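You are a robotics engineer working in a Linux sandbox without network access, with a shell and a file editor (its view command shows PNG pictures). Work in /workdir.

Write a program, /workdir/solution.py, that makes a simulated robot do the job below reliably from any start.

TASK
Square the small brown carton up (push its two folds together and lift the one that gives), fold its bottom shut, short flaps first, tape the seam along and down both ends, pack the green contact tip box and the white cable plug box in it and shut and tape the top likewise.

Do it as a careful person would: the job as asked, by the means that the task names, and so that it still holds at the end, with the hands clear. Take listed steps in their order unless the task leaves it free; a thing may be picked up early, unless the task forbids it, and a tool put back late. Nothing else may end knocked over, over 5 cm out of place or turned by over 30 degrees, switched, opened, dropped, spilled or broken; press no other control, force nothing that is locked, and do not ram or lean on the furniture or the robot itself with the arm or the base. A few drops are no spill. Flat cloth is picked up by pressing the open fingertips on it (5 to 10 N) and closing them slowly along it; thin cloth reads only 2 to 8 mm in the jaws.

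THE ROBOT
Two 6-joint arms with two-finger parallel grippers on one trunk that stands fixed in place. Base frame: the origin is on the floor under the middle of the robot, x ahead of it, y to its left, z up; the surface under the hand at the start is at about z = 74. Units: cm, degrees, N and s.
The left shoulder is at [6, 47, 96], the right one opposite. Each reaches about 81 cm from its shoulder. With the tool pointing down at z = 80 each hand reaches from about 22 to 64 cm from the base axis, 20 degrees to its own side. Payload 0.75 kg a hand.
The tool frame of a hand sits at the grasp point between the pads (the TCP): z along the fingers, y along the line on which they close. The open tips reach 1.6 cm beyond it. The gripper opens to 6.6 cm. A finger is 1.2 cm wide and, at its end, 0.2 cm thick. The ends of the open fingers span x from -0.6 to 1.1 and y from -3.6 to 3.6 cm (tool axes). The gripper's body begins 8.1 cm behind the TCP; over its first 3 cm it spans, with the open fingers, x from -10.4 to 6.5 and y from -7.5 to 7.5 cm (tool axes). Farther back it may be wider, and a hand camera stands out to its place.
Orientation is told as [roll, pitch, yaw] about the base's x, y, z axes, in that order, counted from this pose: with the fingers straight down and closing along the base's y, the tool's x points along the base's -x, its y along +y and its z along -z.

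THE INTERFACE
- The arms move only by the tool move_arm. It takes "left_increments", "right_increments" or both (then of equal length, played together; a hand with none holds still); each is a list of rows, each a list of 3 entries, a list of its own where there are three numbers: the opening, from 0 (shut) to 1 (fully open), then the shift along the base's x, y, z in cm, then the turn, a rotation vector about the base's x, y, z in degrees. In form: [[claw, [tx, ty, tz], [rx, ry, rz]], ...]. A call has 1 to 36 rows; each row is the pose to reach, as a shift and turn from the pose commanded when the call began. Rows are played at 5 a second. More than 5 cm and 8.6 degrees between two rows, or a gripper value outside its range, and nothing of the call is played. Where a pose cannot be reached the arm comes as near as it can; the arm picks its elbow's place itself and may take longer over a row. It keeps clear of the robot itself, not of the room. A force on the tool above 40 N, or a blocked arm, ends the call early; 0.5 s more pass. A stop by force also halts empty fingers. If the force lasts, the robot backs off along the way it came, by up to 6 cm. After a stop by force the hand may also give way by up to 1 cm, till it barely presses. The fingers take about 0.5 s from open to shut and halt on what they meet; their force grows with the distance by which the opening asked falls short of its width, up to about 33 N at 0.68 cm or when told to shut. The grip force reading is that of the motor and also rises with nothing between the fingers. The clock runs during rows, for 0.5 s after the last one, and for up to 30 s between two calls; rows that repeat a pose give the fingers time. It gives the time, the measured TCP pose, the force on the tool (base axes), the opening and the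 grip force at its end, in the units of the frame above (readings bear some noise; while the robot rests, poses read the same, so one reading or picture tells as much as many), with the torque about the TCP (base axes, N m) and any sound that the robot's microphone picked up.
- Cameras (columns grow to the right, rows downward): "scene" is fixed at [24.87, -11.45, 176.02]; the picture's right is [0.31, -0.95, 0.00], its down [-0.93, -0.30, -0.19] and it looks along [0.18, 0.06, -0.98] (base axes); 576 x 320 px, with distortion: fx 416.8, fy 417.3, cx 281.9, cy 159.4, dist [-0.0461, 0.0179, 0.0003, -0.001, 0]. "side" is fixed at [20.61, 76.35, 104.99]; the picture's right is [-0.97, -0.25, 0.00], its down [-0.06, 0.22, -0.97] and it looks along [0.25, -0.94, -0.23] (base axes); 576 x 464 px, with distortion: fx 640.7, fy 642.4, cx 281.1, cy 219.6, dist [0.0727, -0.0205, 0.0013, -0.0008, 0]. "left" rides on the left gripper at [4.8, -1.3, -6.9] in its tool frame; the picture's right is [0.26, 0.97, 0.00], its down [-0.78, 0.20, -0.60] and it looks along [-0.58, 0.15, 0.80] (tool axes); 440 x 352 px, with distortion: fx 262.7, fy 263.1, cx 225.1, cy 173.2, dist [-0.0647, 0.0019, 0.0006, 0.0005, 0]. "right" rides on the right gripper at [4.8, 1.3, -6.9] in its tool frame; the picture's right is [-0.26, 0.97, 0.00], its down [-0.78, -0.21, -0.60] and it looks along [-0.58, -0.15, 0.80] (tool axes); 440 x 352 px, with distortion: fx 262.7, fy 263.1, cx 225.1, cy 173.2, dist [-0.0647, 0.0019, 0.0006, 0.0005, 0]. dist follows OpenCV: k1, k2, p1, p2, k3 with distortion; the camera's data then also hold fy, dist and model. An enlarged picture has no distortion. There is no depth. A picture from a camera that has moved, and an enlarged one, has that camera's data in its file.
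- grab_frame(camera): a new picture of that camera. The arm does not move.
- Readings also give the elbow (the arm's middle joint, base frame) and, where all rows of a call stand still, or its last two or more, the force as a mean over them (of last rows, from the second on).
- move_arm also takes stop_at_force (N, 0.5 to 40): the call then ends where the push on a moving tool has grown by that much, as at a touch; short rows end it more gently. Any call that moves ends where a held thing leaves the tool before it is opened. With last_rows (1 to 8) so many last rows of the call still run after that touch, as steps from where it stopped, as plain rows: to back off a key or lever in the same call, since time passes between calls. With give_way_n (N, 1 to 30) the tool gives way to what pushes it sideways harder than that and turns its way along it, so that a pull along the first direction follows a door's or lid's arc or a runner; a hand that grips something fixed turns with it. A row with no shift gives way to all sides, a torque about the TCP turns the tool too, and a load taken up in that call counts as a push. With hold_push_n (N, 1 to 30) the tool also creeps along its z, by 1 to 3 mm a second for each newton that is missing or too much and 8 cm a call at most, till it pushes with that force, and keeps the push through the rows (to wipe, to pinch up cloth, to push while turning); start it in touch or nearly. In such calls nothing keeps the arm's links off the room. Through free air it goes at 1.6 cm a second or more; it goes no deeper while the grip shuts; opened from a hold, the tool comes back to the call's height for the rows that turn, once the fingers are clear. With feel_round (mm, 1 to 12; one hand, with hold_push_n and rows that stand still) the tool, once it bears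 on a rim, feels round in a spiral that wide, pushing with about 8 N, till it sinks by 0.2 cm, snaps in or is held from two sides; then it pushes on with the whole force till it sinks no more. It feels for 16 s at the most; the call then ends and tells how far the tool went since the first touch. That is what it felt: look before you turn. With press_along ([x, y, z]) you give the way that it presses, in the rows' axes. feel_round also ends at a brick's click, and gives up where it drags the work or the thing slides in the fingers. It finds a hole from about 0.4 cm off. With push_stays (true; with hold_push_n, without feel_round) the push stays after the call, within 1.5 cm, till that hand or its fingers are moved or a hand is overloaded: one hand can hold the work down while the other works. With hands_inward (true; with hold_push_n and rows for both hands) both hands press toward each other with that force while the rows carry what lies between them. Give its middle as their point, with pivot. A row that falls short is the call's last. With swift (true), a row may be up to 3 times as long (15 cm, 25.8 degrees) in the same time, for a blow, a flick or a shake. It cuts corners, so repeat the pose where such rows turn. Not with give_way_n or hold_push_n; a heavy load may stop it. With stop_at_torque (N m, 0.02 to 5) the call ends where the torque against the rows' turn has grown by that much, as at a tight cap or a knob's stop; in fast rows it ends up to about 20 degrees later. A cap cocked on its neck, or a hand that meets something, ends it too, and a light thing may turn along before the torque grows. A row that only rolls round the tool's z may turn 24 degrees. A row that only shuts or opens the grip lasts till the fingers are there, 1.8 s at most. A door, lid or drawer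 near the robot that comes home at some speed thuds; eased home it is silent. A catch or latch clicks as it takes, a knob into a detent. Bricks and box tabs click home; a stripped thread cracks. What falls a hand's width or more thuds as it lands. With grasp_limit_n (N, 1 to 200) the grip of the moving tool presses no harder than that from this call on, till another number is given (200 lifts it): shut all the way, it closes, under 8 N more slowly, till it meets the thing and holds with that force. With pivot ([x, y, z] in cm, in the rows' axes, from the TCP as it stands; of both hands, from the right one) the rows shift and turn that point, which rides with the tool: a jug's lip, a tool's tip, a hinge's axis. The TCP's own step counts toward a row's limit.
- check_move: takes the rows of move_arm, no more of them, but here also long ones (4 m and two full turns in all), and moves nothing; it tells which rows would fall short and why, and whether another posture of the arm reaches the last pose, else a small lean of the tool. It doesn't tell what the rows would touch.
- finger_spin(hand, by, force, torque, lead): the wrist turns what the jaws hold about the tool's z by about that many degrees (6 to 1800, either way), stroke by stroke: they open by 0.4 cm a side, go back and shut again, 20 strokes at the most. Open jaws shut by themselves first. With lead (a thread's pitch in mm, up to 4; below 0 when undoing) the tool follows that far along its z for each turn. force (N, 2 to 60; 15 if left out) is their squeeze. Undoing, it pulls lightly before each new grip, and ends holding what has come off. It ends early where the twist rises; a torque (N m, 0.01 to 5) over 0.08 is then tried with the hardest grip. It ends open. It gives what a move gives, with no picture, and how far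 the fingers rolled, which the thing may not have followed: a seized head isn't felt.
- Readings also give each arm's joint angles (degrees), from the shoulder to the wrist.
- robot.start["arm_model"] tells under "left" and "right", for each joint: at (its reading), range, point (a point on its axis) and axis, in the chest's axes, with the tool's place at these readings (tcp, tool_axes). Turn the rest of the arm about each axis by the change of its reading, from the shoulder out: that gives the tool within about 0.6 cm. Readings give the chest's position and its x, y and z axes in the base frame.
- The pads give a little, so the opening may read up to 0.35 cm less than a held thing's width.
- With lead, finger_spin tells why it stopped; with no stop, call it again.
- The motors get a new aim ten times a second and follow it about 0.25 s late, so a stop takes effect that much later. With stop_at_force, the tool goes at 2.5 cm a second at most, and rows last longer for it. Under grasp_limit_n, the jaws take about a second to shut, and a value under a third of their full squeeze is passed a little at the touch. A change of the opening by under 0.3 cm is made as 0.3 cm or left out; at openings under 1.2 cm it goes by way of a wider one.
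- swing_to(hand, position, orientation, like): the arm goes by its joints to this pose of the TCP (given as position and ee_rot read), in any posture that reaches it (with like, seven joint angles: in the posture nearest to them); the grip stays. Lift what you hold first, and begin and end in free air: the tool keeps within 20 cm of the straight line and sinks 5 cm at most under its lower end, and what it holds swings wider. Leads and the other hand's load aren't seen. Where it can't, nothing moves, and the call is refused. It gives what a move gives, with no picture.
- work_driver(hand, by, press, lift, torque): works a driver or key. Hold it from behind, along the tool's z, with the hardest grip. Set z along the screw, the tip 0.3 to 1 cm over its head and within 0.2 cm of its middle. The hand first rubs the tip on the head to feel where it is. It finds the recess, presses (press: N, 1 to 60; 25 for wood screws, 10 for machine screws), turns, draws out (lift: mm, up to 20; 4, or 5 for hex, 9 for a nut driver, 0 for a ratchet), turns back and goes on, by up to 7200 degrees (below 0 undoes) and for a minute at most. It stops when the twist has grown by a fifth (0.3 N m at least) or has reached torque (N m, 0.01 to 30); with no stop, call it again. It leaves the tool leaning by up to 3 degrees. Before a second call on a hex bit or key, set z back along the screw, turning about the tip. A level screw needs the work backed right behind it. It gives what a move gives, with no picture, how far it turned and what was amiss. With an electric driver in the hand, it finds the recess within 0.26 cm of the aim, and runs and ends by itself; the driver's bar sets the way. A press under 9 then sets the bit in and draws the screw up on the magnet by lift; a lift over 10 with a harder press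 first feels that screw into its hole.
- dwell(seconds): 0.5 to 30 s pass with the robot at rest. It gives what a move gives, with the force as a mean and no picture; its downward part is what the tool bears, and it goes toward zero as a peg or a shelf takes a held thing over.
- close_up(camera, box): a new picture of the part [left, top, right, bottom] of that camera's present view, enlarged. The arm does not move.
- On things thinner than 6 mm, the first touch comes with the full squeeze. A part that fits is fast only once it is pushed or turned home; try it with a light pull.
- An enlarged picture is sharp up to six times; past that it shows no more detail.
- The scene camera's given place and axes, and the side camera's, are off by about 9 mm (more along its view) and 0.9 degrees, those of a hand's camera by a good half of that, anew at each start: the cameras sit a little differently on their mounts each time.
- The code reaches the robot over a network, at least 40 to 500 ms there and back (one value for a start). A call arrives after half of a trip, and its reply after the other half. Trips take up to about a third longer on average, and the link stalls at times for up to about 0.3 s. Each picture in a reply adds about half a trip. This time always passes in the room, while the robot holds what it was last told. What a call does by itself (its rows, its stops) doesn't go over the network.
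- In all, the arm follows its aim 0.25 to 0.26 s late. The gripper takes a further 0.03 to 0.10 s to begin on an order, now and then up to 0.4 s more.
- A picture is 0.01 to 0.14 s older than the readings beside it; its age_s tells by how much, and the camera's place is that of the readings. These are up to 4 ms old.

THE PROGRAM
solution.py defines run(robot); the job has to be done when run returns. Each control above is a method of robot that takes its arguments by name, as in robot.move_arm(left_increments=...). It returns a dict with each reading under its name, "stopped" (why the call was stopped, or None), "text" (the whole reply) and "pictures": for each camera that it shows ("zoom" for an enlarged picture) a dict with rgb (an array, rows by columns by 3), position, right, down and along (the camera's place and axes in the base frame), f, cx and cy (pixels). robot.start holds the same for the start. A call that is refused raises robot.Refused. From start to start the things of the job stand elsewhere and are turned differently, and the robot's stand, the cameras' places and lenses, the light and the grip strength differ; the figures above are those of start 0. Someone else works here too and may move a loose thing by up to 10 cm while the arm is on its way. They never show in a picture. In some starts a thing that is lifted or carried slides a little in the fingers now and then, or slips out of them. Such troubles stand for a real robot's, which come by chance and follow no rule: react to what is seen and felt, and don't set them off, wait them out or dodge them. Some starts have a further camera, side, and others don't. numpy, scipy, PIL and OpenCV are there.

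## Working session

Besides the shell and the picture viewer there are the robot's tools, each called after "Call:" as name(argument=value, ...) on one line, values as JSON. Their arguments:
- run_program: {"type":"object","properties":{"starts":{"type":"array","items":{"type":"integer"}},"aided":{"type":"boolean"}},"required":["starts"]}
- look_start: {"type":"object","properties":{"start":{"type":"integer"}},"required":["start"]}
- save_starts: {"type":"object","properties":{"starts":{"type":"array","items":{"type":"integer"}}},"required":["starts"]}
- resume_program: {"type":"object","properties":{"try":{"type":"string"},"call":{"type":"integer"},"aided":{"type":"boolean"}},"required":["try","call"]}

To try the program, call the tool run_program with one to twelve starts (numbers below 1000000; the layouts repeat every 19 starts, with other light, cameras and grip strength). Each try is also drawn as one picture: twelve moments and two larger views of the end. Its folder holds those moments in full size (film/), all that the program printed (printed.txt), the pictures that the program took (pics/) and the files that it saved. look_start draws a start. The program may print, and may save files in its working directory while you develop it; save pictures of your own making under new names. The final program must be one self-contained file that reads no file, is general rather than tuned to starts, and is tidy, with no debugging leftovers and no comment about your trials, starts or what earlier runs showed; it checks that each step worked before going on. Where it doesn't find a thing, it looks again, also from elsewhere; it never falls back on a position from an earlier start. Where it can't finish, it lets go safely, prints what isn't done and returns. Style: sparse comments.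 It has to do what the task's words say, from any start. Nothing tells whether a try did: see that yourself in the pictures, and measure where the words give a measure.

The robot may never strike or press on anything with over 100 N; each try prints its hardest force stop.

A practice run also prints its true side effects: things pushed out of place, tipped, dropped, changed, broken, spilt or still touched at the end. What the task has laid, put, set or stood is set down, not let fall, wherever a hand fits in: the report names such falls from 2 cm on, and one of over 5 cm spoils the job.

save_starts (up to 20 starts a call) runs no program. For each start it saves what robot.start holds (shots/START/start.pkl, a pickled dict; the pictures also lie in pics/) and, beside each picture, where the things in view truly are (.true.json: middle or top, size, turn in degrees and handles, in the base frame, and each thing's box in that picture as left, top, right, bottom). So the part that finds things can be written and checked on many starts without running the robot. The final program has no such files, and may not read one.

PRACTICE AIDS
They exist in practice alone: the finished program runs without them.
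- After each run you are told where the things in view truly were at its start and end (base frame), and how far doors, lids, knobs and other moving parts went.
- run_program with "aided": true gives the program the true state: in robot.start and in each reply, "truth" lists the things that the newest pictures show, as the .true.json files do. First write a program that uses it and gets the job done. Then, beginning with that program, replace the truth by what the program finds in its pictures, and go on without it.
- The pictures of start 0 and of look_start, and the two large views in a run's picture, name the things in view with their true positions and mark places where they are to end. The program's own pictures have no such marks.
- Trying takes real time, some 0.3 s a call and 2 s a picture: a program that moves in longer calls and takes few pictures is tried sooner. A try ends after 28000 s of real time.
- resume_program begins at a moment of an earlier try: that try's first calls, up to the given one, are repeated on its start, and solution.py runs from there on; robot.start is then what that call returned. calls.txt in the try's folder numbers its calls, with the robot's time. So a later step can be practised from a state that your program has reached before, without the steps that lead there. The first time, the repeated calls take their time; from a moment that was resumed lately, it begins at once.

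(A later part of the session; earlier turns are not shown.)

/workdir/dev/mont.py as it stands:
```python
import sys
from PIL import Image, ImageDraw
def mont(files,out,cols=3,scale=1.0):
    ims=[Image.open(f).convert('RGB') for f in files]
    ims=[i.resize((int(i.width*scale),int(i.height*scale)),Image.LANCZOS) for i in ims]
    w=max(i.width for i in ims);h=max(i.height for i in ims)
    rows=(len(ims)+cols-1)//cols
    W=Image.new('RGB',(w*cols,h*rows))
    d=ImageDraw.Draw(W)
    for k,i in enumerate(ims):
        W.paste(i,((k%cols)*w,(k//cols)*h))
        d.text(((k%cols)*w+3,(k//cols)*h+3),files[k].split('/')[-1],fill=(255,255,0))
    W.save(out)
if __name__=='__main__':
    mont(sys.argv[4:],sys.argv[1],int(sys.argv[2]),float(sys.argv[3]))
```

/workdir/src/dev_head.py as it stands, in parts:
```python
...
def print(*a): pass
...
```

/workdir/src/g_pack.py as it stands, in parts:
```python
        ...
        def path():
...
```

```bash
cd /workdir; cat src/f_*.py; cat src/dev_head.py
```

```text
    # ------------------------------------------------------------ taping

    def slide_gun(self):
        """Take a fallen gun by its handle and slide it round toward its own place; tip it over if it stands on edge."""
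        hand, gun = self.right, self.gun
        on_edge = gun in GUNS_ON_EDGE

        def grips():
            place = self.places[gun]
            for slant, lean, from_end, roll in product((0, 12, -12), (20, 0, -20, -40), (5.5, 8.5), (180, 0)):
                point = on_table(place) + rot(Z, place[2]) @ np.maximum(on_handle(gun, from_end), (-99, -99, 2.5))
                grip = Pose(point, rot(heading(place[2]), slant) @ aim(place[2], lean, roll))
                path = [shifted(grip, 8 * Z, OPEN), grip]
                if np.linalg.norm(point + OUTLINE @ grip.R.T - gun.at(place)[0].mean(axis=0), axis=1).min() > 7.5 and hand.plan(path)[0] > 0:
                    yield path

        def paths():
            place = self.places[gun]
            for turn, (above, grip) in product((0, 40, -40, 80, -80, 120, -120, 180), grips()):
                target = self.gun_home + vec(-2, 0, turn + (gun.pitch if on_edge else 0))
                way = [self.carried(gun, grip, place + wrap(target - place) * done) for done in (0.25, 0.5, 0.75, 1)]
                axis = heading(target[2])
                tipped = [Pose(turned(way[-1].p, axis, angle, on_table(target)), rot(axis, angle) @ way[-1].R) for angle in range(25, 66, 10)]
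                way += [pose for pose in tipped if on_edge and pose.p[2] + (OUTLINE[2:] @ pose.R[2]).min() > TABLE + 1.2]
                if min(self.off_carton(pose.p + OUTLINE @ pose.R.T) for pose in (grip, *way)) > 0.5:
                    yield [above, grip, *way, backed(way[-1], 8)]

        def nearer():
            roll = gun.at(self.places[gun])[0]
            top = vec(*roll.mean(axis=0)[:2], roll[:, 2].max())
            return top, [self.places[gun] + 7 * heading(bearing(hand.shoulder - top))]

        if not any(hand.plan(path)[0] > 1 for path in paths()):
            return self.drag(hand, gun, nearer, 0)
        _, grip, *way, away = self.approach(gun, lambda: {hand: hand.choose(paths(), 5)})[hand]
        self.grip_handle(grip, 3.2 if on_edge else 2.15)
        self.arms.move({hand: way + way[-1:]}, 1.5, 4)
        probe("slid", True)
        self.arms.grip(hand, 5.5)
        self.arms.move({hand: away}, 1.5)

    def grip_handle(self, grip, width=2.15):
        hand = self.right
        self.arms.move({hand: shifted(grip, 4.5 * Z)})
        self.arms.settle(hand)
        self.arms.move({hand: [grip] * 2}, 1.0)
        probe("gun", True)
        self.handle_width = self.arms.grip(hand, 0)
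        if abs(self.handle_width / width - 1) > 0.11:
            log("  width", hand.width)
            self.release_handle(grip)
            raise Trouble("cannot take hold of the tape gun")

    def release_handle(self, grip):
        self.right.free()
        self.arms.grip(self.right, 5.3)
        self.arms.move({self.right: shifted(grip, 7 * Z)})

    def handle_end(self, gun, place, height):
        return on_table(place, height) + rot(Z, place[2]) @ (on_handle(gun, 2) * vec(1, 1, 0))

    def overturn_gun(self):
        """Lift a gun that lies plate up by its handle's end, till it hangs from the fingers, and lay it down the other way."""
        hand, gun = self.right, self.gun

        def lifting(roll, pull):
            end = self.handle_end(gun, self.places[gun], 2.3)
            grip, top = Pose(end, aim(self.places[gun][2], 0, roll)), 31.5 * Z + pull * heading(bearing(hand.shoulder - end))
            return [shifted(grip, 8 * Z, OPEN), grip, shifted(grip, 10 * Z), shifted(grip, top)]

        def laying(roll):
            yaw, end = self.gun_home[2], self.handle_end(GUN, self.gun_home, 2.5)
            return [Pose(end + ahead * heading(yaw) + up * Z, aim(yaw, lean, roll + 180)) for ahead, up, lean in HANDLE_WAY]

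        rolls = [roll for roll in (0, 180) if hand.plan(laying(roll))[0] > 0]
        if not any(hand.plan(lifting(roll, 16))[0] > 1 for roll in rolls):
            return self.slide_gun()
        _, grip, *lift = self.approach(gun, lambda: {hand: hand.choose(lifting(roll, pull) for pull in (0, 8, 16) for roll in rolls)})[hand]
        path = laying(0 if grip.R[:, 0] @ heading(self.places[gun][2]) < 0 else 180)
        self.grip_handle(grip)
        hand.take(None, 2.5, np.zeros(3))
        self.arms.move({hand: lift}, 1.5)
        self.arms.travel({hand: path}, TABLE + 28)
        self.arms.move({hand: path[1:] + path[-1:]}, 1.2, 4)
        probe("laid", True)
        self.release_handle(path[-1])

    def gun_grips(self, place, up, opening=None):
        """Paths down to the handle. The gun turns to suit fingers that are a little askew, which the wrist may need."""
        for askew in (0, 4, -4, 8, -8):
            grip = Pose(on_table(place) + rot(Z, place[2]) @ self.gun_hold.p, rot(Z, place[2] + askew) @ GUN_HOLD.R)
            if self.off_carton(grip.p + OUTLINE @ grip.R.T) > 1:
                yield [shifted(grip, vec(-0.2, 0, 1) * up, opening), grip]

    def can_take_gun(self, place):
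        return any(self.right.plan(path)[0] > 1 for path in self.gun_grips(place, 9))

    def ready_gun(self):
        """Get the gun to lie on its plate, where the hand can take it."""
        self.gun_hold = held(9)
        for _ in range(TRIES):
            self.find_gun()
            if self.gun is GUN and self.can_take_gun(self.places[GUN]):
                return
            if self.gun_home is None:
                self.gun_home = vec(self.work_place[0] + 12, self.places[GUN][1], 0)
            with carrying_on():
                self.overturn_gun() if self.gun is OVERTURNED_GUN else self.slide_gun()
            self.withdraw(self.right)
        raise Trouble("the tape gun lies where it cannot be taken")

    def take_gun(self):
        self.ready_gun()
        hand = self.right
        grip = self.approach(GUN, lambda: {hand: hand.choose(self.gun_grips(self.places[GUN], 9, 5.3), 4)})[hand][1]
        if self.gun_home is None:
            self.gun_home = self.places[GUN]
        self.grip_handle(grip)
        hand.take(GUN, 2.5, vec(4, 1, 0) @ GUN_HOLD.R, (block((-18.4, 11.6), (-7.3, 5.3), (-1, 5.3)) - GUN_HOLD.p) @ GUN_HOLD.R)

    def put_gun_back(self):
        hand = self.right
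        above, grip = hand.choose(self.gun_grips(self.gun_home, 4), 4)
        if hand.at.p[1] > -55 and hand.at.p[2] > 85:
            self.arms.travel({hand: self.hanging()}, self.on_rim(0, 0, 4)[2])
        self.arms.travel({hand: [above, grip]}, 78)
        self.arms.settle(hand)
        self.arms.press({hand: shifted(grip, -0.2 * Z)}, speed=0.8)
        self.release_handle(grip)

    def return_gun(self):
        """Get the gun to lie where it was taken from."""
        for _ in range(4):
            if self.right.holds is GUN:
                with carrying_on():
                    self.put_gun_back()
                if self.right.busy:
                    continue
            self.find_gun()
            if self.gun_home is None or self.gun is GUN and (np.abs(wrap(self.places[GUN] - self.gun_home)) < (2.5, 2.5, 16)).all():
                self.gun_home = None
                return
            self.take_gun()
        raise Trouble("the tape gun is not back in its place")

    def roller_at(self, step, off=0.0):
        """The gun is pulled from right to left, head down, its handle leading."""
        along, up, lean = step[:3]
        back = heading(self.places[self.carton][2])
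        across = np.cross(back, Z)
        first, last, tilt = self.gun_slant
        lean, tilt = np.interp(lean, (-30, 0, 65), (first, 0, last)), np.interp(lean, (0, 65), (0, tilt))
        gun = rot(back, tilt) @ rot(across, lean) @ np.column_stack([-Z, back, across])
        creep = np.interp(along, (-13, -11, 2, 13), (0.9, 0.7, 0.6, -0.25))  # on the top the roller creeps toward the robot
        roller = self.on_rim(along, creep, up) - (off * unit(self.roller_push(step)) if any(step[3:]) else 0)
        return Pose(roller + gun @ (self.gun_hold.p - ROLLER), gun @ self.gun_hold.R)

    def roller_push(self, step):
        return step[3] * heading(self.places[self.carton][2]) + step[4] * Z

    def hanging(self):
        """Here the gun can turn between lying and hanging, low over the table and clear of the carton."""
        turn = rot(Z, self.tape_place[2] - self.places[self.carton][2])
        return Pose(vec(self.work_place[0] + 7, -60, 100), turn @ self.roller_at((0, 0, 3)).R)

    def slant_gun(self):
        """Lean the gun less at the walls, or tilt it sideways at the last one, only as far as the arm needs."""
        for (last, tilt), first in product(((65, 0), (65, 4), (60, 0), (63, 8), (56, 4), (56, 8), (56, 12)), (-30, -20, -10, 0)):
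            self.gun_slant = first, last, tilt
            path = [self.hanging(), *map(self.roller_at, TAPE_WAY)]
            if self.right.plan(path)[0] > 5:
                break
        log("  tilt", self.gun_slant, self.right.plan(path)[0])
        return path

    def see_hold(self, views):
        """Add an overhead view, and find from all so far how the gun has drooped and slid in the fingers."""
        def gun(x):
            return [(corners - held(*x).p) @ held(*x).R for corners in HANGING_GUN.solids]

        tool, usual = self.right.at, vec(9, 0, 0, 0)
        view = self.eyes.place(self.eyes.shoot_round([tool.p + corners @ tool.R.T for corners in gun(usual)], 7))
        views.append(view.moved(tool.R.T, (view.position - tool.p) @ tool.R))
        x, unsure, fitting = fit_outlines(lambda x: (views, [gun(x)]), usual, vec(6, 1, 2, 0.5), [HANGING_GUN], 3)
        log("  hold", x, unsure, fitting)
        pickle.dump(({'zoom': {k: v for k, v in view.__dict__.items() if k != 'colours'}}, tuple(tool), self.arms.robot.truth, self.places[self.carton]), open(f'gun_{self.arms.robot.n}.pkl', 'wb'))  # dev
        if len(views) > 1 and fitting > 0.45 and unsure[0] < 1.5 and unsure[2] < 0.8 and abs(x[2]) < 2.5:
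            self.gun_hold = held(*x)
            return True
        return False

    def bring_gun(self):
        self.arms.travel({self.right: self.slant_gun()}, 79)
        views = []
        for step in ((21, -2, -20), (19, -3, 5), (21, 2, -30), (20, -2, -8)):
            pose = shifted(self.roller_at(step), 4 * heading(self.places[self.carton][2] - 90))
            if self.right.plan([self.right.goal, pose])[0] > 3:
                self.arms.move({self.right: [pose] * 2})
                if self.see_hold(views):
                    self.slant_gun()
                    self.arms.move({self.right: self.roller_at(TAPE_WAY[0])})
                    self.arms.move({self.right: [self.roller_at(TAPE_WAY[1])] * 2}, 1.0)
                    gshow(TAPE_WAY[0][:2])
                    self.arms.settle(self.right)
                    return
        raise Trouble("the tape gun does not sit well in the hand")

    def anchor(self):
        """Hold the carton down beside the seam, out of the gun's way."""
        hand = self.left
        path = hand.choose([by_corner(self.on_rim(-9, 6.5, up), self.toward(azimuth, lean), 0) for up in (4, 0.3)]
                           for lean in (55, 45) for azimuth in (-50, -42, -58))
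        if hand.busy:
            self.arms.move({hand: [shifted(hand.goal, 2 * Z), backed(shifted(hand.goal, 2 * Z), 4)]}, 1.5)
        self.arms.travel({hand: path}, self.on_rim(0, 0, 3)[2])
        self.arms.bear_down(hand, path[1], 20)
        hand.busy = True
        probe("anchor" + F(), True)
        self.look(self.carton)

    def roll(self, steps):
        """Roll tape onto one face, following the card and pressing harder where no tape is heard to come."""
        hand, roller, force = self.right, (ROLLER - self.gun_hold.p) @ self.gun_hold.R, self.roller_push(steps[0])
        inward = -Z if force[2] < -2 else heading(bearing(force))
        depth, lead, laid = 0, np.zeros(3), 0
        for step in steps:
            pose, rips = self.roller_at(step), self.arms.rips
            for deeper in (0, 0.2, 0.4):
                if hand.width < self.handle_width - 0.12:
                    raise Trouble("the tape gun has slid in the fingers")
                self.arms.move({hand: [shifted(pose, (depth + deeper) * inward + lead)] * 2}, 1.0, 4, {hand: (force, roller)})
                gshow((round(step[0], 1), step[1], round(depth + deeper, 1), lead.round(1)))
                miss = hand.at.p - pose.p + (hand.at.R - pose.R) @ roller
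                if miss @ inward > 2.1 or np.linalg.norm(miss) > 3.5:
                    raise Trouble("the roller has left the seam")
                depth = np.clip(miss @ inward, -0.8, 1.1)
                lead = np.clip(lead - 0.6 * (miss - (miss @ inward) * inward), -1, 1)
                if self.arms.rips > rips:
                    laid += 1
                    break
            if inward[2] and laid > 1:
                self.folded = TAPED

    def lay_tape(self):
        """Pass along the seam. The left hand makes way once the tape holds the flaps."""
        self.look(self.carton)
        in_the_way = self.left.busy
        if not in_the_way:
            self.anchor()
        self.bring_gun()
        gshow(TAPE_WAY[1][:2])
        passed = list(TAPE_WAY[:2])
        try:
            for (left_half, *push), steps in groupby(TAPE_WAY[2:], lambda step: (step[0] < 4, *step[3:])):
                steps = list(steps)
                if left_half and in_the_way:
                    if self.folded < TAPED:
                        raise Trouble("no tape is heard to come off the roll")
                    self.anchor()
                    in_the_way = False
                passed += steps
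                if any(push):
                    self.roll(steps)
                else:
                    self.arms.move({self.right: [*map(self.roller_at, steps)]}, 1.0, 4)
                    gshow(steps[-1][:2])
        except Trouble:
            here = min(range(len(passed)), key=lambda i: np.linalg.norm(self.roller_at(passed[i]).p - self.right.at.p))
            self.arms.move({self.right: [self.roller_at(step, 3) for step in passed[here::-1]]}, 1.5)
            raise

    def leave_carton(self):
        if self.left.busy:
            self.arms.press({self.left: shifted(self.left.goal, 4 * Z)})
            self.left.free()
        self.floor = self.on_rim(0, 0, 4)[2]
        self.rest(self.left)

    def tape_shows(self, view, spots):
        """For each spot of the seam, whether it is of a deeper colour than the card to either side."""
        shows = []
        for along, up in spots:
            row = vec(*[self.on_rim(along, across, up) for across in (-1.2, -0.8, 0.8, 1.2, -6.5, -5.5, -4.5, 4.5, 5.5, 6.5)])
            seam, beside = np.split(sample(view.colours.warmth + 2 * view.colours.redness, view.project(row[None]))[0], [4])
            card = beside[beside > 0.15]
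            shows.append(len(card) > 1 and np.median(seam) > np.median(card) + 0.1)
            self.contrasts.append(np.median(seam) - np.median(card) if len(card) > 1 else 0)  # dev
        log("  tape", vec(*self.contrasts)); self.contrasts = []  # dev
        return np.array(shows)

    def is_taped(self, tail):
        """Look at each end with a hand's camera, and at the top with all three, as the tape may glare in one."""
        self.contrasts = []  # dev
        self.look(self.carton)
        top = [(along, 0) for along in range(-10, 11, 2)]
        taped = self.tape_shows(self.eyes.place(self.eyes.shoot_round(self.carton.at(self.places[self.carton]))), top)
        for hand in (self.left, self.right):
            middle = self.on_rim(12.35 * hand.side, 0, -3)
            inward = self.places[self.carton][2] + 90 + 90 * hand.side
            aside = np.sign(wrap(bearing(middle - hand.shoulder) - inward))
            view = self.view_of(hand, middle, (25, 15, 35), 26, [inward + aside * angle for angle in (0, 20, 40)])
            self.rest(hand)
            if not self.tape_shows(view, [(12.35 * hand.side, up) for up in (-0.9, -2.85, -4.6)[:tail]]).all():
                return False
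            taped |= self.tape_shows(view, top)
        return taped.all()

    def tape(self):
        if self.folded < TAPED and not self.left.busy:
            self.shut_flaps()
        passes = 0
        for _ in range(TRIES):
            if self.folded < TAPED:
                self.check_level(self.left)
            with carrying_on():
                self.take_gun()
                self.lay_tape()
                passes += 1
                self.leave_carton()
            with carrying_on():
                self.return_gun()
            if self.right.busy:
                break
            if self.folded == TAPED:
                self.leave_carton()
                if self.is_taped(3 if passes < 2 else 2):
                    return
            self.look(self.carton)
            if not self.is_at(self.tape_place, 2):
                if self.folded < TAPED:
                    break
                self.slide_carton(self.tape_place)
        raise Trouble("the seam is not taped all along")
# ---- dev
import json, pickle, base64, time, traceback, zlib
np.set_printoptions(precision=2, suppress=True, linewidth=200)
CAP=1250
MOCK=globals().get('MOCK',False)
def print(*a): pass
def log(*a):
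    open('log.txt','a').write(' '.join(f'{x:.2f}' if isinstance(x,(float,np.floating)) else str(x) for x in a)+'\n')
class Spy:
    "counts calls, logs odd replies"
    def __init__(s,robot,n=0): s.r=robot; s.n=n; s.cap=n+CAP; s.start=robot.start; s.Refused=robot.Refused; s.truth=robot.start.get('truth'); s.last={}
    def __getattr__(s,name):
        if name.startswith('__'): raise AttributeError(name)
        def f(**kw):
            try: r=getattr(s.r,name)(**kw)
            except s.r.Refused as e:
                log('  refused',name,str(e)[:200]); s.n+=1; raise
            s.n+=1
            if s.n>s.cap: raise RuntimeError('too many calls')
            if r.get('truth'): s.truth=r['truth']
            if name in('move_arm','swing_to','dwell'):
                s.last=r
                extra=[l for l in r['text'].split('\n') if l and not l.startswith(('clock','left_','right_','chest','left joints','right joints','stops so far'))]
                if extra and not MOCK: log('  >>',s.n,' | '.join(extra)[:200])
            return r
        return f
def things(t):
    if isinstance(t,dict): t=t.get('things',t)
    return {x['name'].replace('small brown carton','c').replace(' bottom flap','B').replace(' top flap','T').replace(' wall','W').replace('c ','').strip():x for x in t or []}
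def tell(t,skip=('bus bar','shirt','cloth','leaflet','box','gun','rag','towel','inside')):
    T=things(t); W=[T[n]['now'] if n!='backW' else 180-T[n]['now'] for n in ('leftW','rightW','backW') if n in T]
    return (f'W{W[0]:.1f} ' if W else '')+' '.join(f"{n}:{x['now']:.0f}" if 'now' in x else f"{n}:{x.get('centre',x.get('top'))} y{x.get('yaw')} t{x.get('tilt')}" for n,x in sorted(T.items()) if not any(k in n for k in skip) and abs(x.get('now',2))>1.5 and n[-1]!='W')
JOB=None
def errs(h): return f"{h.name[0]}{h.at.p-h.goal.p}"
def probe(tag,pic=False,cam='scene'):
    r=JOB.arms.robot
    if pic: r.grab_frame(camera=cam)
    log('  ',r.n,tag,errs(JOB.left),errs(JOB.right),tell(r.truth) if pic else '')
_travel=Arms.travel
def _travel2(self,paths,*a,**k):
    _travel(self,paths,*a,**k)
    for h in paths:
        d=np.abs(h.q-h.motors-h.offsets).max()
        if d>8: log('  !! posture',self.robot.n,h.name,h.q,h.motors)
Arms.travel=_travel2
_cal=Eyes.calibrate
def _cal2(self,shots,places):
    pickle.dump({'shots':[(s[0],{k:v for k,v in s[1].__dict__.items() if k!='colours'},s[2]) for s in shots],'places':list(places.values())},open('cal.pkl','wb'))
    ok=_cal(self,shots,places); log('  cal',ok,len(shots),self.arms.left.offsets,self.arms.right.offsets); return ok
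Eyes.calibrate=_cal2
TN={'flat carton':'c','carton':'c','tape gun':'red tape gun'}
_loc=Eyes.locate
def true_place(thing,truth):
    T=things(truth); t=T.get(TN.get(thing.name,thing.name))
    if not t or 'centre' not in t: return None
    c=vec(*t['centre'])
    if thing is GUN: c=c+rot(Z,t['yaw'])@vec(3.45,1.07,0)
    if isinstance(thing,Carton):
        W=[T[n]['now'] if n!='backW' else 180-T[n]['now'] for n in ('leftW','rightW','backW') if n in T] or [90]
        c=c+8.68*heading(t['yaw']+(W[0] if thing is UPTURNED else -90))
    return vec(c[0],c[1],t['yaw'])
def _loc2(self,thing,guess,views,*a,**k):
    p=_loc(self,thing,guess,views,*a,**k); t=true_place(thing,self.arms.robot.truth); e=''
    if t is not None and p is not None: e=np.r_[p[:2]-t[:2],wrap(p[2]-t[2],180)].round(1)
    if not MOCK and (isinstance(thing,Carton) or thing is GUN or p is None):
        pickle.dump((thing.name,thing.size[2],guess,[{k:v for k,v in w.__dict__.items() if k!='colours'} for w in views],self.arms.robot.truth),open(f'loc_{self.arms.robot.n}.pkl','wb'))
    log('  see',self.arms.robot.n,thing.name[:5],len(views),p.round(1) if p is not None else f'None near {guess.round()}',e); return p
Eyes.locate=_loc2
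NAMED={n:v for n,v in globals().items() if isinstance(v,Thing)}|{f'EDGE{i}':g for i,g in enumerate(GUNS_ON_EDGE)}
class _P(pickle.Pickler):
    def persistent_id(s,o):
        if isinstance(o,Thing): return ('T',next(n for n,v in NAMED.items() if v is o),None)
        if isinstance(o,Pose): return ('P',pickle.dumps(tuple(o)),None)
class _U(pickle.Unpickler):
    def persistent_load(s,i): return NAMED[i[1]] if i[0]=='T' else Pose(*pickle.loads(i[1]))
def dump(job):
    import io
    o=job.eyes.overhead[1]; o={k:(v[:1,:1] if k=='rgb' else v) for k,v in o.__dict__.items() if k!='colours'}
    d={k:v for k,v in job.__dict__.items() if k not in('arms','eyes','left','right')}
    f=io.BytesIO(); _P(f).dump(([h.__dict__ for h in (job.left,job.right)],(job.eyes.corrections,job.eyes.calibrated),o,d,job.arms.robot.n,job.arms.rips,[b.size for b in BOXES])); return zlib.compress(f.getvalue())
def undump(b):
    import io
    return _U(io.BytesIO(zlib.decompress(b))).load()
def restore(robot,b):
    hs,cor,o,d,n,rips,sizes=undump(b); job=Job.__new__(Job); job.gun=GUN; job.__dict__.update(d); job.gun_slant=(0,65,0)
    for bx,s in zip(BOXES,sorted(sizes,key=lambda s:s[0])): bx.__init__(bx.name,bx.colour,*s)
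    A=job.arms=Arms.__new__(Arms); A.robot=Spy(robot,n); A.rips=rips
    for x in hs:
        h=Hand.__new__(Hand); h.__dict__.update(x); setattr(A,h.name,h); setattr(job,h.name,h)
    E=job.eyes=Eyes.__new__(Eyes); E.arms=A; E.corrections,E.calibrated=cor; v=View.__new__(View); v.__dict__.update(o); E.overhead=('scene',v,None); return job
def mark(name):
    JOB.arms.robot.dwell(seconds=0.5)
    open(f'state_{name}.bin','wb').write(dump(JOB)); log('MARK',name,JOB.arms.robot.n)
def pick(robot):
    S=robot.start
    if 'arm_model' in S and S.get('clock',0)==0: return next((p for p in PLANS if not p[1]),PLANS[0])
    def far(p):
        hs,_,o,*_=undump(base64.b64decode(p[1]))
        if 'left_joint angles' in S: return sum(np.abs(np.delete(S[h['name']+'_joint angles'],2)-h['motors']).sum() for h in hs)
        c=vec(*next(iter(S['pictures'].values()))['position']); return min(np.linalg.norm(c-o['position']),*(np.linalg.norm(c-h['reading'][0]) for h in hs))
    return min((p for p in PLANS if p[1]),key=far)
def run(robot):
    global JOB,STATE
    STEPS,STATE=pick(robot)
    JOB=restore(robot,base64.b64decode(STATE)) if STATE else Job(Spy(robot))
    try:
        for i,s in enumerate(STEPS):
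            eval(s if "(" in s else f"attempt({s})",globals(),{n:getattr(JOB,n) for n in dir(JOB)})
            mark(''.join(c for c in s if c.isalnum() or c=='_')+('T' if JOB.carton is UPRIGHT and s not in('pack','turn_upright') else ''))
            if s=='survey': log('  lay',JOB.edge,JOB.flat_place,JOB.work_place,JOB.pack_place)
    except Exception as e: log('FAILED',traceback.format_exc()[-500:] if not isinstance(e,Trouble) else str(e)+' @ '+'>'.join(f.name for f in traceback.extract_tb(e.__traceback__)[2:]))
if MOCK:
    def _sq(self):
        if self.places[FLAT][3]<80: self.break_open(); self.bend_over()
    Job.square_up=_sq
    def _cb(self):
        for b in BOXES*2: self.places[b]=self.parking(b)[0]
        for i,b in ((6,GREEN_BOX),(7,WHITE_BOX)): w=self.arms.robot.r.world; w[i]=(b.at(self.places[b])[0],w[i][1])
    Job.mock_clear=_cb
    def _sg(self,v): self.gun_hold=held(11,0,0); return True
    _fg=Job.find_gun
    Job.find_gun=lambda self: self.rest(self.right) if GUN in self.places else _fg(self)
    Job.see_hold=_sg
    _ro=Job.roll
    def _ro2(self,steps):
        old=Hand.at; Hand.at=property(lambda s:s.goal)
        try: _ro(self,steps)
        finally: Hand.at=old
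    Job.roll=_ro2
    Job.tape_shows=lambda self,*a:np.array([True])
    Job.check_level=lambda self,*a:None
    def _so(self,c):
        if c in self.places: self.carton=c; self.rest(self.left,self.right)
        return self.carton is c
    Job.stands_open=_so
    _PK=set(); _pb=Job.pack_box
    def _pb2(self,b,t): _pb(self,b,t); _PK.add(b)
    Job.pack_box=_pb2; Job.is_packed=lambda self,b: b in _PK
    _call=Arms.call
    def _call2(self,c,**k): self.rips+=1; return _call(self,c,**k)
    Arms.call=_call2
    _gl=Job.glance
    Job.glance=lambda self,thing,*h: _gl(self,thing,*h) if thing in BOXES and not STATE else True
    _se=Job.search; Job.search_sleeve=lambda self: self.places[FLAT]
    Job.search=lambda self,thing: self.places[thing] if thing in self.places and (STATE or thing is not FLAT and thing not in BOXES) else _se(self,thing)
_play=Arms.play
def _play2(self,rows):
    try: return _play(self,rows)
    finally:
        t=self.robot.last.get('stopped') or ''
        if 'blocked' in t or 'force' in t:
            i=int((re.findall(r'row (\d+)',t) or [1])[0])-1
            for h in rows: log('  stoplag',h.name,i,len(rows[h]),rows[h][min(i,len(rows[h])-1)].p-h.reading.p,h.at.p,h.motors.round())
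Arms.play=_play2
def F():
    r=JOB.arms.robot.last or JOB.arms.robot.start; return f" F l{vec(*r['left_ft_force']).round()} r{vec(*r['right_ft_force']).round()}"
def rec(tag=''):
    r=JOB.arms.robot.last
    for h in (JOB.left,JOB.right):
        q=h.solve(h.command,h.motors)
        if q is not None: open('dq.txt','a').write(json.dumps([h.name,str(tag),(q-h.motors).tolist(),h.motors.tolist(),list(r[h.name+'_ft_force']),list(r[h.name+'_moment']),h.lag.tolist()])+'\n')
def gshow(tag,cam='scene'):
    r=JOB.arms.robot; h=JOB.right; F_=F(); r.grab_frame(camera=cam); T=things(r.truth); g=T.get('red tape gun')
    if MOCK or not g or 'centre' not in g: log('  ',r.n,tag,errs(h),F_); return
    C=vec(*g['centre']); H=vec(*g['handles'][0]); G=h.at.R@GUN_HOLD.R.T; d=vec(9.35,1.65,0.1)
    def f(x):
        M=Rotation.from_rotvec(x).as_matrix()@G; e=[*((M@d-(C-H))/0.06),(np.degrees(np.arccos(M[2,2]))-g['tilt'])/0.4,*(G.T@x/vec(.02,.2,.2))]
        e.append(np.hypot(M[0,0],M[1,0])*wrap(bearing(M[:,0])-g['yaw'])/0.4); return e
    x=least_squares(f,np.zeros(3)).x; M=Rotation.from_rotvec(x).as_matrix()@G; P=H+M@vec(23.15,-3.3,0)
    c=true_place(JOB.carton,r.truth) if 'c' in T else JOB.places[JOB.carton]
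    if JOB.carton is UPRIGHT: pass
    yaw=c[2]+180*round((JOB.places[JOB.carton][2]-c[2])/180)
    log('  ',r.n,tag,'roller',((P-on_table(c,JOB.carton.size[2]))@rot(Z,yaw)).round(1),'dev',(G.T@np.degrees(x)).round(),'e',(h.at.p-h.goal.p).round(1),'w',h.width,'c',c.round(1),'lag',(h.command.p-h.reading.p).round(1))
def cshow(tag):
    r=JOB.arms.robot; f=F(); r.grab_frame(camera='scene'); T=things(r.truth); c=T.get('c',{})
    log('  ',r.n,tag,errs(JOB.left),errs(JOB.right),f,c.get('centre'),c.get('yaw'),c.get('tilt'))
```

```bash
cd /workdir; cat dev/g.sh; ls runs/101* | head -30; awk '/MARK turn_upright/{f=1} f' runs/101*41*/log.txt runs/101/*41*/log.txt 2>/dev/null | cut -c1-220 | head -90
```

```text
#!/bin/bash
# g.sh RUN/start pattern : compact roller log
cd /workdir; grep "roller\|>> .*heard\|tilt\|hold\|RETRY\|  tape " runs/${1/\//_start}/log.txt | python3 -c "
import sys,re
out=[]
for l in sys.stdin:
    l=re.sub(r'np.float64|array|[()]','',l); l=re.sub(r'(\d\.\d)\d+',r'\1',l); l=re.sub(r' +',' ',l).strip(); l=re.sub(r' c \[.*','',l).replace('[ ','[').replace(', ',',')
    out.append(l)
h=''
for l in out:
    if l.startswith('>>'): h+=' '+l.split('heard:')[1]; continue
    if re.search(r'''$2''',l): print(l,h)
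    h=''
"
runs/101_start38:
cal.pkl
calls.txt
film
film.png
gun_299.pkl
gun_301.pkl
gun_603.pkl
gun_605.pkl
gun_736.pkl
gun_738.pkl
loc_173.pkl
loc_176.pkl
loc_179.pkl
loc_194.pkl
loc_204.pkl
loc_209.pkl
loc_213.pkl
loc_215.pkl
loc_245.pkl
loc_254.pkl
loc_256.pkl
loc_276.pkl
loc_287.pkl
loc_290.pkl
loc_295.pkl
loc_333.pkl
loc_376.pkl
loc_378.pkl
loc_387.pkl
MARK turn_upright 731
  see 732 carto 1 [ 47.3   4.7 -82.3  -1.1   0.    0.    0.    0. ] [0.3 0.3 0.7]
  inside green contact tip box 0
  see 735 green 1 None near [  42.   22. -105.] 
  see 736 green 2 [  42.2   22.4 -105.4] [ 0.2  0.  -0.4]
   741 gripped 4.97 l[ 0.16 -0.08 -0.11] r[-0.1   0.38 -0.14] 
  see 745 carto 2 [ 47.2   4.8 -82.3  -0.8   0.    0.    0.    0. ] [0.3 0.4 0.7]
   749 entry F l[ 3. -6. -3.] r[ 1.  0. -0.] l[-0.32  0.07 -0.27] r[-0.11  0.43 -0.1 ] W88.6 backB:90 c:[39.2, 2.8, 80.0] y99.0 t80 frontB:90 leftB:90 rightB:90
   751 entry F l[-1. -7. 25.] r[1. 0. 0.] l[ 0.27 -1.88  5.39] r[-0.13  0.44 -0.07] W88.6 backB:90 backT:25 c:[40.1, 1.8, 81.2] y101.0 t88 frontB:90 frontT:-3 leftB:90 rightB:90
  >> 752 stopped in row 6 (left hand): the force on the tool passed its limit at 40 N (the readings are from after the stop); the commanded pose is now the measured one
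  stoplag left 5 7 [-0.15  2.54 -8.54] [51.23  2.33 87.4 ] [ 45.  39.  78.   3.  21. -54.]
  RETRY the arm was stopped: stopped in row 6 (left hand): the force on the tool passed its limit at 40 N (the readings are from after the stop); the commanded pose is now the measured one attempt>pack>pack_box>press>mov
  see 759 green 1 None near [  42.   22. -105.] 
  see 760 green 2 [  42.4   21.8 -105. ] [ 0.1  0.  -0. ]
  see 766 carto 1 [ 48.    3.3 -74.1  -0.4   0.    0.    0.    0. ] [0.1 0.2 0.9]
  inside green contact tip box 0
  see 769 green 1 None near [  42.   22. -105.] 
  see 770 green 2 [  42.5   21.8 -104.8] [0.2 0.  0.2]
   775 gripped 4.97 l[ 0.08  0.31 -0.05] r[ 0.13 -0.11  0.09] 
  see 779 carto 2 [ 48.    3.3 -74.   -0.4   0.    0.    0.    0. ] [0.1 0.1 1. ]
   782 entry F l[ 1. -0.  0.] r[-1.  1. -0.] l[ 0.1  -0.09 -0.01] r[ 0.15 -0.16  0.11] W88.6 backB:90 backT:9 c:[39.5, 0.9, 79.3] y105.0 t90 frontB:90 leftB:90 rightB:90
   784 entry F l[-1.  2. 15.] r[-0.  2. -1.] l[ 0.78 -0.04  2.04] r[ 0.12 -0.15  0.1 ] W88.6 backB:90 backT:21 c:[40.1, 1.0, 80.6] y105.0 t95 frontB:90 leftB:90 rightB:90
   786 down F l[-12.  17.  33.] r[-0.  0. -1.] l[ 2.71 -0.14  5.92] r[ 0.12 -0.15  0.1 ] W88.6 backB:90 backT:28 c:[41.3, 1.2, 83.0] y105.0 t103 frontB:90 frontT:-2 leftB:90 rightB:90
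  RETRY the green contact tip box does not go down into the carton attempt>pack>pack_box
  see 792 green 1 None near [  42.   22. -105.] 
  see 793 green 2 [  42.5   21.8 -105.1] [ 0.2  0.1 -0.1]
  see 798 carto 1 [ 48.    3.7 -77.6  -0.5   0.    0.    0.    0. ] [0.1 0.2 1.4]
  inside green contact tip box 0
  see 801 green 1 None near [  43.   22. -105.] 
  see 802 green 2 None near [  43.   22. -105.] 
  see 805 green 2 [42.5 21.8 75.1] [0.2 0.1 0.1]
  see 807 green 1 None near [43. 22. 75.] 
  see 808 green 2 [42.5 21.8 74.8] [ 0.2  0.1 -0.2]
   813 gripped 4.97 l[-0.03 -0.35  0.15] r[-0.15  0.06 -0.09] 
  see 817 carto 2 [ 48.    3.7 -77.5  -0.2   0.    0.    0.    0. ] [0.1 0.3 1.5]
   820 entry F l[ 0. -0. -0.] r[ 2. -0.  1.] l[ 0.07 -0.06  0.12] r[-0.17  0.07 -0.06] W88.6 backB:90 backT:10 c:[39.5, 1.8, 79.3] y101.0 t90 frontB:90 leftB:90 rightB:90
   822 entry F l[-0.  4. 14.] r[1. 1. 0.] l[0.98 0.03 1.85] r[-0.17  0.07 -0.06] W88.6 backB:90 backT:23 c:[40.1, 2.0, 80.9] y101.0 t96 frontB:90 leftB:90 rightB:90
   824 down F l[-11.  14.  30.] r[0. 1. 1.] l[ 2.75 -0.04  5.7 ] r[-0.17  0.07 -0.06] W88.6 backB:90 backT:29 c:[41.2, 2.1, 83.1] y101.0 t103 frontB:90 frontT:-2 leftB:90 rightB:90
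  RETRY the green contact tip box does not go down into the carton attempt>pack>pack_box
  see 830 green 1 None near [  42.   22. -105.] 
  see 831 green 2 None near [  42.   22. -105.] 
  see 834 green 2 [42.7 22.4 75. ] [0.2 0.1 0. ]
  see 839 carto 1 [ 48.2   4.3 -81.8  -0.6   0.    0.    0.    0. ] [0.1 0.2 1.2]
  inside green contact tip box 0
  see 842 green 1 None near [43. 22. 75.] 
  see 843 green 2 None near [43. 22. 75.] 
  see 846 green 2 [42.7 22.4 74.3] [ 0.2  0.1 -0.7]
  see 848 green 1 None near [43. 22. 74.] 
  see 849 green 2 [42.7 22.4 75. ] [ 0.2  0.1 -0. ]
   854 gripped 4.97 l[ 0.18 -0.08  0.06] r[-0.04  0.24 -0.19] 
  see 858 carto 2 [ 48.3   4.4 -81.9  -0.4   0.    0.    0.    0. ] [0.1 0.2 1.1]
   861 entry F l[-0. -1.  0.] r[ 1. -1.  1.] l[0.09 0.03 0.02] r[-0.04  0.24 -0.19] W88.6 backB:90 backT:10 c:[39.7, 2.9, 79.3] y98.0 t90 frontB:90 leftB:90 rightB:90
   863 entry F l[ 2.  1. 15.] r[ 1. -0. -0.] l[ 0.86 -0.07  1.9 ] r[-0.06  0.25 -0.16] W88.6 backB:90 backT:23 c:[40.3, 3.0, 80.8] y98.0 t95 frontB:90 leftB:90 rightB:90
   865 down F l[-7. 10. 31.] r[ 1. -1. -0.] l[ 2.58 -0.21  5.8 ] r[-0.06  0.25 -0.16] W88.6 backB:90 backT:29 c:[41.3, 3.1, 83.0] y98.0 t103 frontB:90 frontT:-2 leftB:90 rightB:90
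  RETRY the green contact tip box does not go down into the carton attempt>pack>pack_box
  see 871 green 1 None near [  43.   22. -105.] 
  see 872 green 2 [  43.    21.8 -103.9] [0.2 0.1 0.1]
  see 877 carto 1 [ 48.5   4.2 -84.3   0.    0.    0.    0.    0. ] [0.1 0.4 1.7]
  inside green contact tip box 0
  see 880 green 1 None near [  43.   22. -104.] 
  see 881 green 2 [  43.    21.8 -104.2] [ 0.2  0.1 -0.2]
   886 gripped 4.97 l[ 0.15 -0.32 -0.05] r[-0.29  0.06 -0.14] 
  see 890 carto 2 [ 48.6   4.2 -84.8  -0.2   0.    0.    0.    0. ] [0.1 0.3 1.2]
   893 entry F l[-2.  1. -0.] r[ 1. -1.  0.] l[-0.03 -0.06 -0.03] r[-0.31  0.07 -0.11] W88.6 backB:90 backT:10 c:[40.0, 3.3, 79.3] y94.0 t90 frontB:90 leftB:90 rightB:90
   895 entry F l[ 1.  3. 13.] r[ 1. -0.  1.] l[ 0.98 -0.05  2.08] r[-0.31  0.07 -0.11] W88.6 backB:90 backT:23 c:[40.5, 3.3, 80.8] y94.0 t95 frontB:90 leftB:90 rightB:90
   897 down F l[-7. 13. 29.] r[ 1. -0.  0.] l[ 2.74 -0.17  5.77] r[-0.31  0.07 -0.11] W88.6 backB:90 backT:30 c:[41.7, 3.4, 83.1] y94.0 t103 frontB:90 frontT:-2 leftB:90 rightB:90
  RETRY the green contact tip box does not go down into the carton attempt>pack>pack_box
  see 903 green 1 [  43.    22.  -103.4] [0.2 0.2 0.6]
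  see 908 carto 1 [ 49.1   3.7 -89.3  -1.1   0.    0.    0.    0. ] [0.2 0.  0.7]
  inside green contact tip box 0
  see 911 green 1 None near [  43.   22. -103.] 
  see 912 green 2 [  43.    21.9 -104.3] [ 0.2  0.1 -0.3]
   917 gripped 4.97 l[ 0.17 -0.05 -0.01] r[-0.08  0.11 -0.03] 
  see 921 carto 2 [ 49.1   3.8 -89.   -0.8   0.    0.    0.    0. ] [0.2 0.1 1. ]
   925 entry F l[ 4. -3. -2.] r[ 2. -1.  0.] l[-0.24  0.25 -0.59] r[-0.1   0.12  0.  ] W88.6 backB:90 backT:11 c:[40.7, 3.5, 79.2] y91.0 t90 frontB:90 leftB:90 rightB:90
   927 entry F l[ 2. -0. 15.] r[1. 0. 0.] l[0.87 0.05 1.9 ] r[-0.1   0.12  0.  ] W88.6 backB:90 backT:22 c:[41.2, 3.4, 80.6] y91.0 t94 frontB:90 leftB:90 rightB:90
   929 down F l[-8. 13. 30.] r[ 2. -1.  0.] l[ 2.39 -0.21  5.73] r[-0.1   0.12  0.  ] W88.6 backB:90 backT:28 c:[42.0, 3.4, 82.4] y91.0 t101 frontB:90 frontT:-2 leftB:90 rightB:90
FAILED the green contact tip box does not go down into the carton @ attempt>pack>pack_box
```

```bash
cd /workdir; cat dev/pics.py; ls runs/101_start41/pics | awk -F_ '$1>728 && $1<790' | grep png | tr '\n' ' '
```

```text
#!/usr/bin/env python3
"""pics.py RUN/s:n ... : montage by call numbers from several tries; C=cols S=scale"""
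import sys,glob,os
sys.path.insert(0,'/workdir/dev'); from mont import mont
def pic(run,n):
    d='/workdir/runs/'+run.replace('/','_start')
    calls=[l for l in open(d+'/calls.txt')]
    pics=sorted((f for f in glob.glob(d+'/pics/*.png') if not os.path.basename(f).startswith('000')),key=lambda f:int(os.path.basename(f).split('_')[0]))
    shots=[int(l.split()[0].rstrip(':')) for l in calls if 'grab_frame' in l or 'close_up' in l]
    shots=shots[len(shots)-len(pics):] if len(shots)>len(pics) else shots
    return pics[min(range(len(shots)),key=lambda i:abs(shots[i]-int(n)))]
if __name__=='__main__':
    mont([pic(*a.split(':')) for a in sys.argv[1:]],'/workdir/m1.png',int(os.environ.get('C',3)),float(os.environ.get('S',.7)))
729_right.png 730_zoom.png 736_scene.png 738_scene.png 740_scene.png 743_left.png 744_right.png 745_zoom.png 751_scene.png 753_scene.png 755_scene.png 757_scene.png 759_scene.png 761_scene.png 768_zoom.png 769_zoom.png 771_zoom.png 772_zoom.png 774_left.png 775_zoom.png 783_left.png 784_zoom.png 788_scene.png 
```

```bash
cd /workdir; sed -n 730,756p runs/101_start41/calls.txt | cut -c1-200; grep -h "entry F" runs/101_start*/log.txt | cut -c1-200 | awk 'NR%2==1' | sed 's/W[0-9.]* //; s/[a-z]*B:[0-9]* *//g' | head -40
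```

```text
730 1449.9 s close_up
731 1451.3 s dwell
732 1451.6 s close_up
733 1452.2 s close_up
734 1458.3 s move_arm
735 1458.6 s grab_frame
736 1459.1 s close_up
737 1460.7 s move_arm
738 1461.9 s move_arm
739 1463.1 s move_arm
740 1464.5 s move_arm
741 1466.3 s move_arm
742 1467.9 s move_arm
743 1471.8 s move_arm
744 1472.1 s grab_frame
745 1472.5 s close_up
746 1474.5 s move_arm
747 1475.8 s move_arm
748 1477.0 s move_arm
749 1477.3 s grab_frame
750 1479.8 s move_arm
751 1480.1 s grab_frame
752 1482.2 s move_arm
753 1484.9 s move_arm
754 1489.3 s move_arm
755 1490.4 s swing_to
756 1492.8 s move_arm
   450 entry F l[-0.  1. -2.] r[ 1. -0.  0.] l[-0.01  0.03  0.05] r[-0.35  0.29 -0.1 ] c:[30.7, -4.5, 79.2] y100.0 t90 
   475 entry F l[-4.  5. -4.] r[1. 0. 0.] l[-0.01  0.26 -0.43] r[-0.44  0.34 -0.  ] c:[31.1, -4.9, 79.3] y101.0 t90 
   452 entry F l[ 2. -1. -0.] r[ 1. -1.  0.] l[-0.12 -0.06  0.13] r[-0.41  0.23 -0.06] c:[39.2, 2.6, 79.2] y99.0 t90 
   477 entry F l[-10.   9.  -4.] r[0. 0. 0.] l[0.09 0.   0.38] r[-0.48  0.27 -0.05] c:[39.8, 2.7, 79.3] y99.0 t90 
   749 entry F l[ 3. -6. -3.] r[ 1.  0. -0.] l[-0.32  0.07 -0.27] r[-0.11  0.43 -0.1 ] c:[39.2, 2.8, 80.0] y99.0 t80 
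   782 entry F l[ 1. -0.  0.] r[-1.  1. -0.] l[ 0.1  -0.09 -0.01] r[ 0.15 -0.16  0.11] backT:9 c:[39.5, 0.9, 79.3] y105.0 t90 
   820 entry F l[ 0. -0. -0.] r[ 2. -0.  1.] l[ 0.07 -0.06  0.12] r[-0.17  0.07 -0.06] backT:10 c:[39.5, 1.8, 79.3] y101.0 t90 
   861 entry F l[-0. -1.  0.] r[ 1. -1.  1.] l[0.09 0.03 0.02] r[-0.04  0.24 -0.19] backT:10 c:[39.7, 2.9, 79.3] y98.0 t90 
   893 entry F l[-2.  1. -0.] r[ 1. -1.  0.] l[-0.03 -0.06 -0.03] r[-0.31  0.07 -0.11] backT:10 c:[40.0, 3.3, 79.3] y94.0 t90 
   925 entry F l[ 4. -3. -2.] r[ 2. -1.  0.] l[-0.24  0.25 -0.59] r[-0.1   0.12  0.  ] backT:11 c:[40.7, 3.5, 79.2] y91.0 t90 
   463 entry F l[-0. -1. -1.] r[ 1. -0.  1.] l[ 0.06 -0.05  0.13] r[-0.41  0.21 -0.03] c:[31.0, -4.6, 79.2] y99.0 t90 
   488 entry F l[ 1. -2. -2.] r[ 1. -0.  1.] l[-0.23  0.23 -0.4 ] r[-0.46  0.27 -0.01] c:[30.9, -4.6, 79.2] y100.0 t90 
   498 entry F l[-4.  6. -3.] r[ 1. -1.  0.] l[0.24 0.18 0.1 ] r[-0.36  0.28  0.05] c:[30.5, -4.4, 79.2] y99.0 t90 
   522 entry F l[ 2. -2.  0.] r[ 1. -1.  1.] l[ 0.02  0.01 -0.03] r[-0.4   0.3   0.11] c:[30.6, -5.0, 79.3] y100.0 t90 
   463 entry F l[-2.  3. -5.] r[ 2. -1. -0.] l[ 0.22 -0.08  0.6 ] r[-0.49  0.1  -0.21] c:[34.4, -2.7, 79.2] y98.0 t90 
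   488 entry F l[ 10. -11.  -2.] r[ 0.  0. -0.] l[ 0.15  0.45 -1.1 ] r[-0.53  0.12 -0.14] c:[34.5, -2.8, 79.2] y98.0 t90 
   455 entry F l[-2.  2. -4.] r[ 1.  0. -0.] l[-0.02  0.27 -0.37] r[-0.57  0.28 -0.1 ] c:[31.7, -4.9, 79.2] y99.0 t90 
   486 entry F l[ 10. -11.  -3.] r[-0. -1.  0.] l[-0.01  0.21 -1.18] r[-0.61  0.35 -0.  ] c:[32.2, -4.9, 79.3] y98.0 t90 
   460 entry F l[-3.  5. -2.] r[ 1. -1.  1.] l[-0.01  0.09 -0.12] r[-0.4   0.28  0.09] c:[30.7, -5.3, 79.2] y99.0 t90 
   484 entry F l[-8.  8. -4.] r[ 1.  0. -1.] l[0.11 0.07 0.11] r[-0.42  0.3   0.13] c:[31.3, -6.0, 79.2] y99.0 t90 
   465 entry F l[-4.  3. -2.] r[ 2. -1.  1.] l[ 0.08 -0.15  0.09] r[-0.39  0.23 -0.07] c:[31.2, -5.0, 79.2] y99.0 t90 
   489 entry F l[ 2. -3.  0.] r[ 1. -0.  1.] l[ 0.1  -0.03 -0.12] r[-0.43  0.26 -0.  ] c:[31.5, -5.7, 79.3] y101.0 t90 
   473 entry F l[-2.  3. -1.] r[1. 0. 0.] l[ 0.09 -0.08  0.07] r[-0.33  0.25 -0.05] c:[33.7, -2.5, 79.2] y99.0 t90 
   496 entry F l[  9. -11.  -2.] r[ 1. -0.  0.] l[-0.15  0.23 -1.03] r[-0.4   0.29  0.01] c:[34.2, -2.8, 79.2] y99.0 t90 
   473 entry F l[-0.  2. -5.] r[ 2. -1.  1.] l[ 0.05 -0.13 -0.12] r[-0.38  0.37 -0.16] c:[30.2, -4.8, 79.2] y100.0 t90 
   497 entry F l[-7.  8. -3.] r[0. 0. 0.] l[ 0.02 -0.02  0.26] r[-0.45  0.4  -0.06] c:[30.8, -5.4, 79.3] y100.0 t90 
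   483 entry F l[-6.  8. -3.] r[ 2. -1.  1.] l[ 0.09 -0.09 -0.05] r[-0.46  0.32 -0.16] c:[34.2, -1.8, 79.2] y100.0 t90 
   508 entry F l[ 8. -8. -2.] r[ 0.  1. -0.] l[-0.15 -0.1  -0.23] r[-0.56  0.37 -0.07] c:[35.0, -2.6, 79.2] y100.0 t90 
```

```bash
cd /workdir; python3 - <<'E'
import sys; sys.path.insert(0,'dev')
from mont import mont
import glob
d='runs/101_start41/pics/'
import os
fs=sorted(glob.glob(d+'*.png'),key=lambda f:int(os.path.basename(f).split('_')[0]))
print(len(fs),[os.path.basename(f) for f in fs[-10:]])
E
S=1.0 C=3 python3 dev/pics.py 101/41:744 101/41:745 101/41:749 101/41:751 101/41:779 101/41:782 101/41:784 101/41:786 101/41:778
```

```text
332 ['942_left.png', '947_zoom.png', '948_zoom.png', '950_left.png', '951_zoom.png', '959_left.png', '960_zoom.png', '964_scene.png', '966_scene.png', '968_left.png']
```

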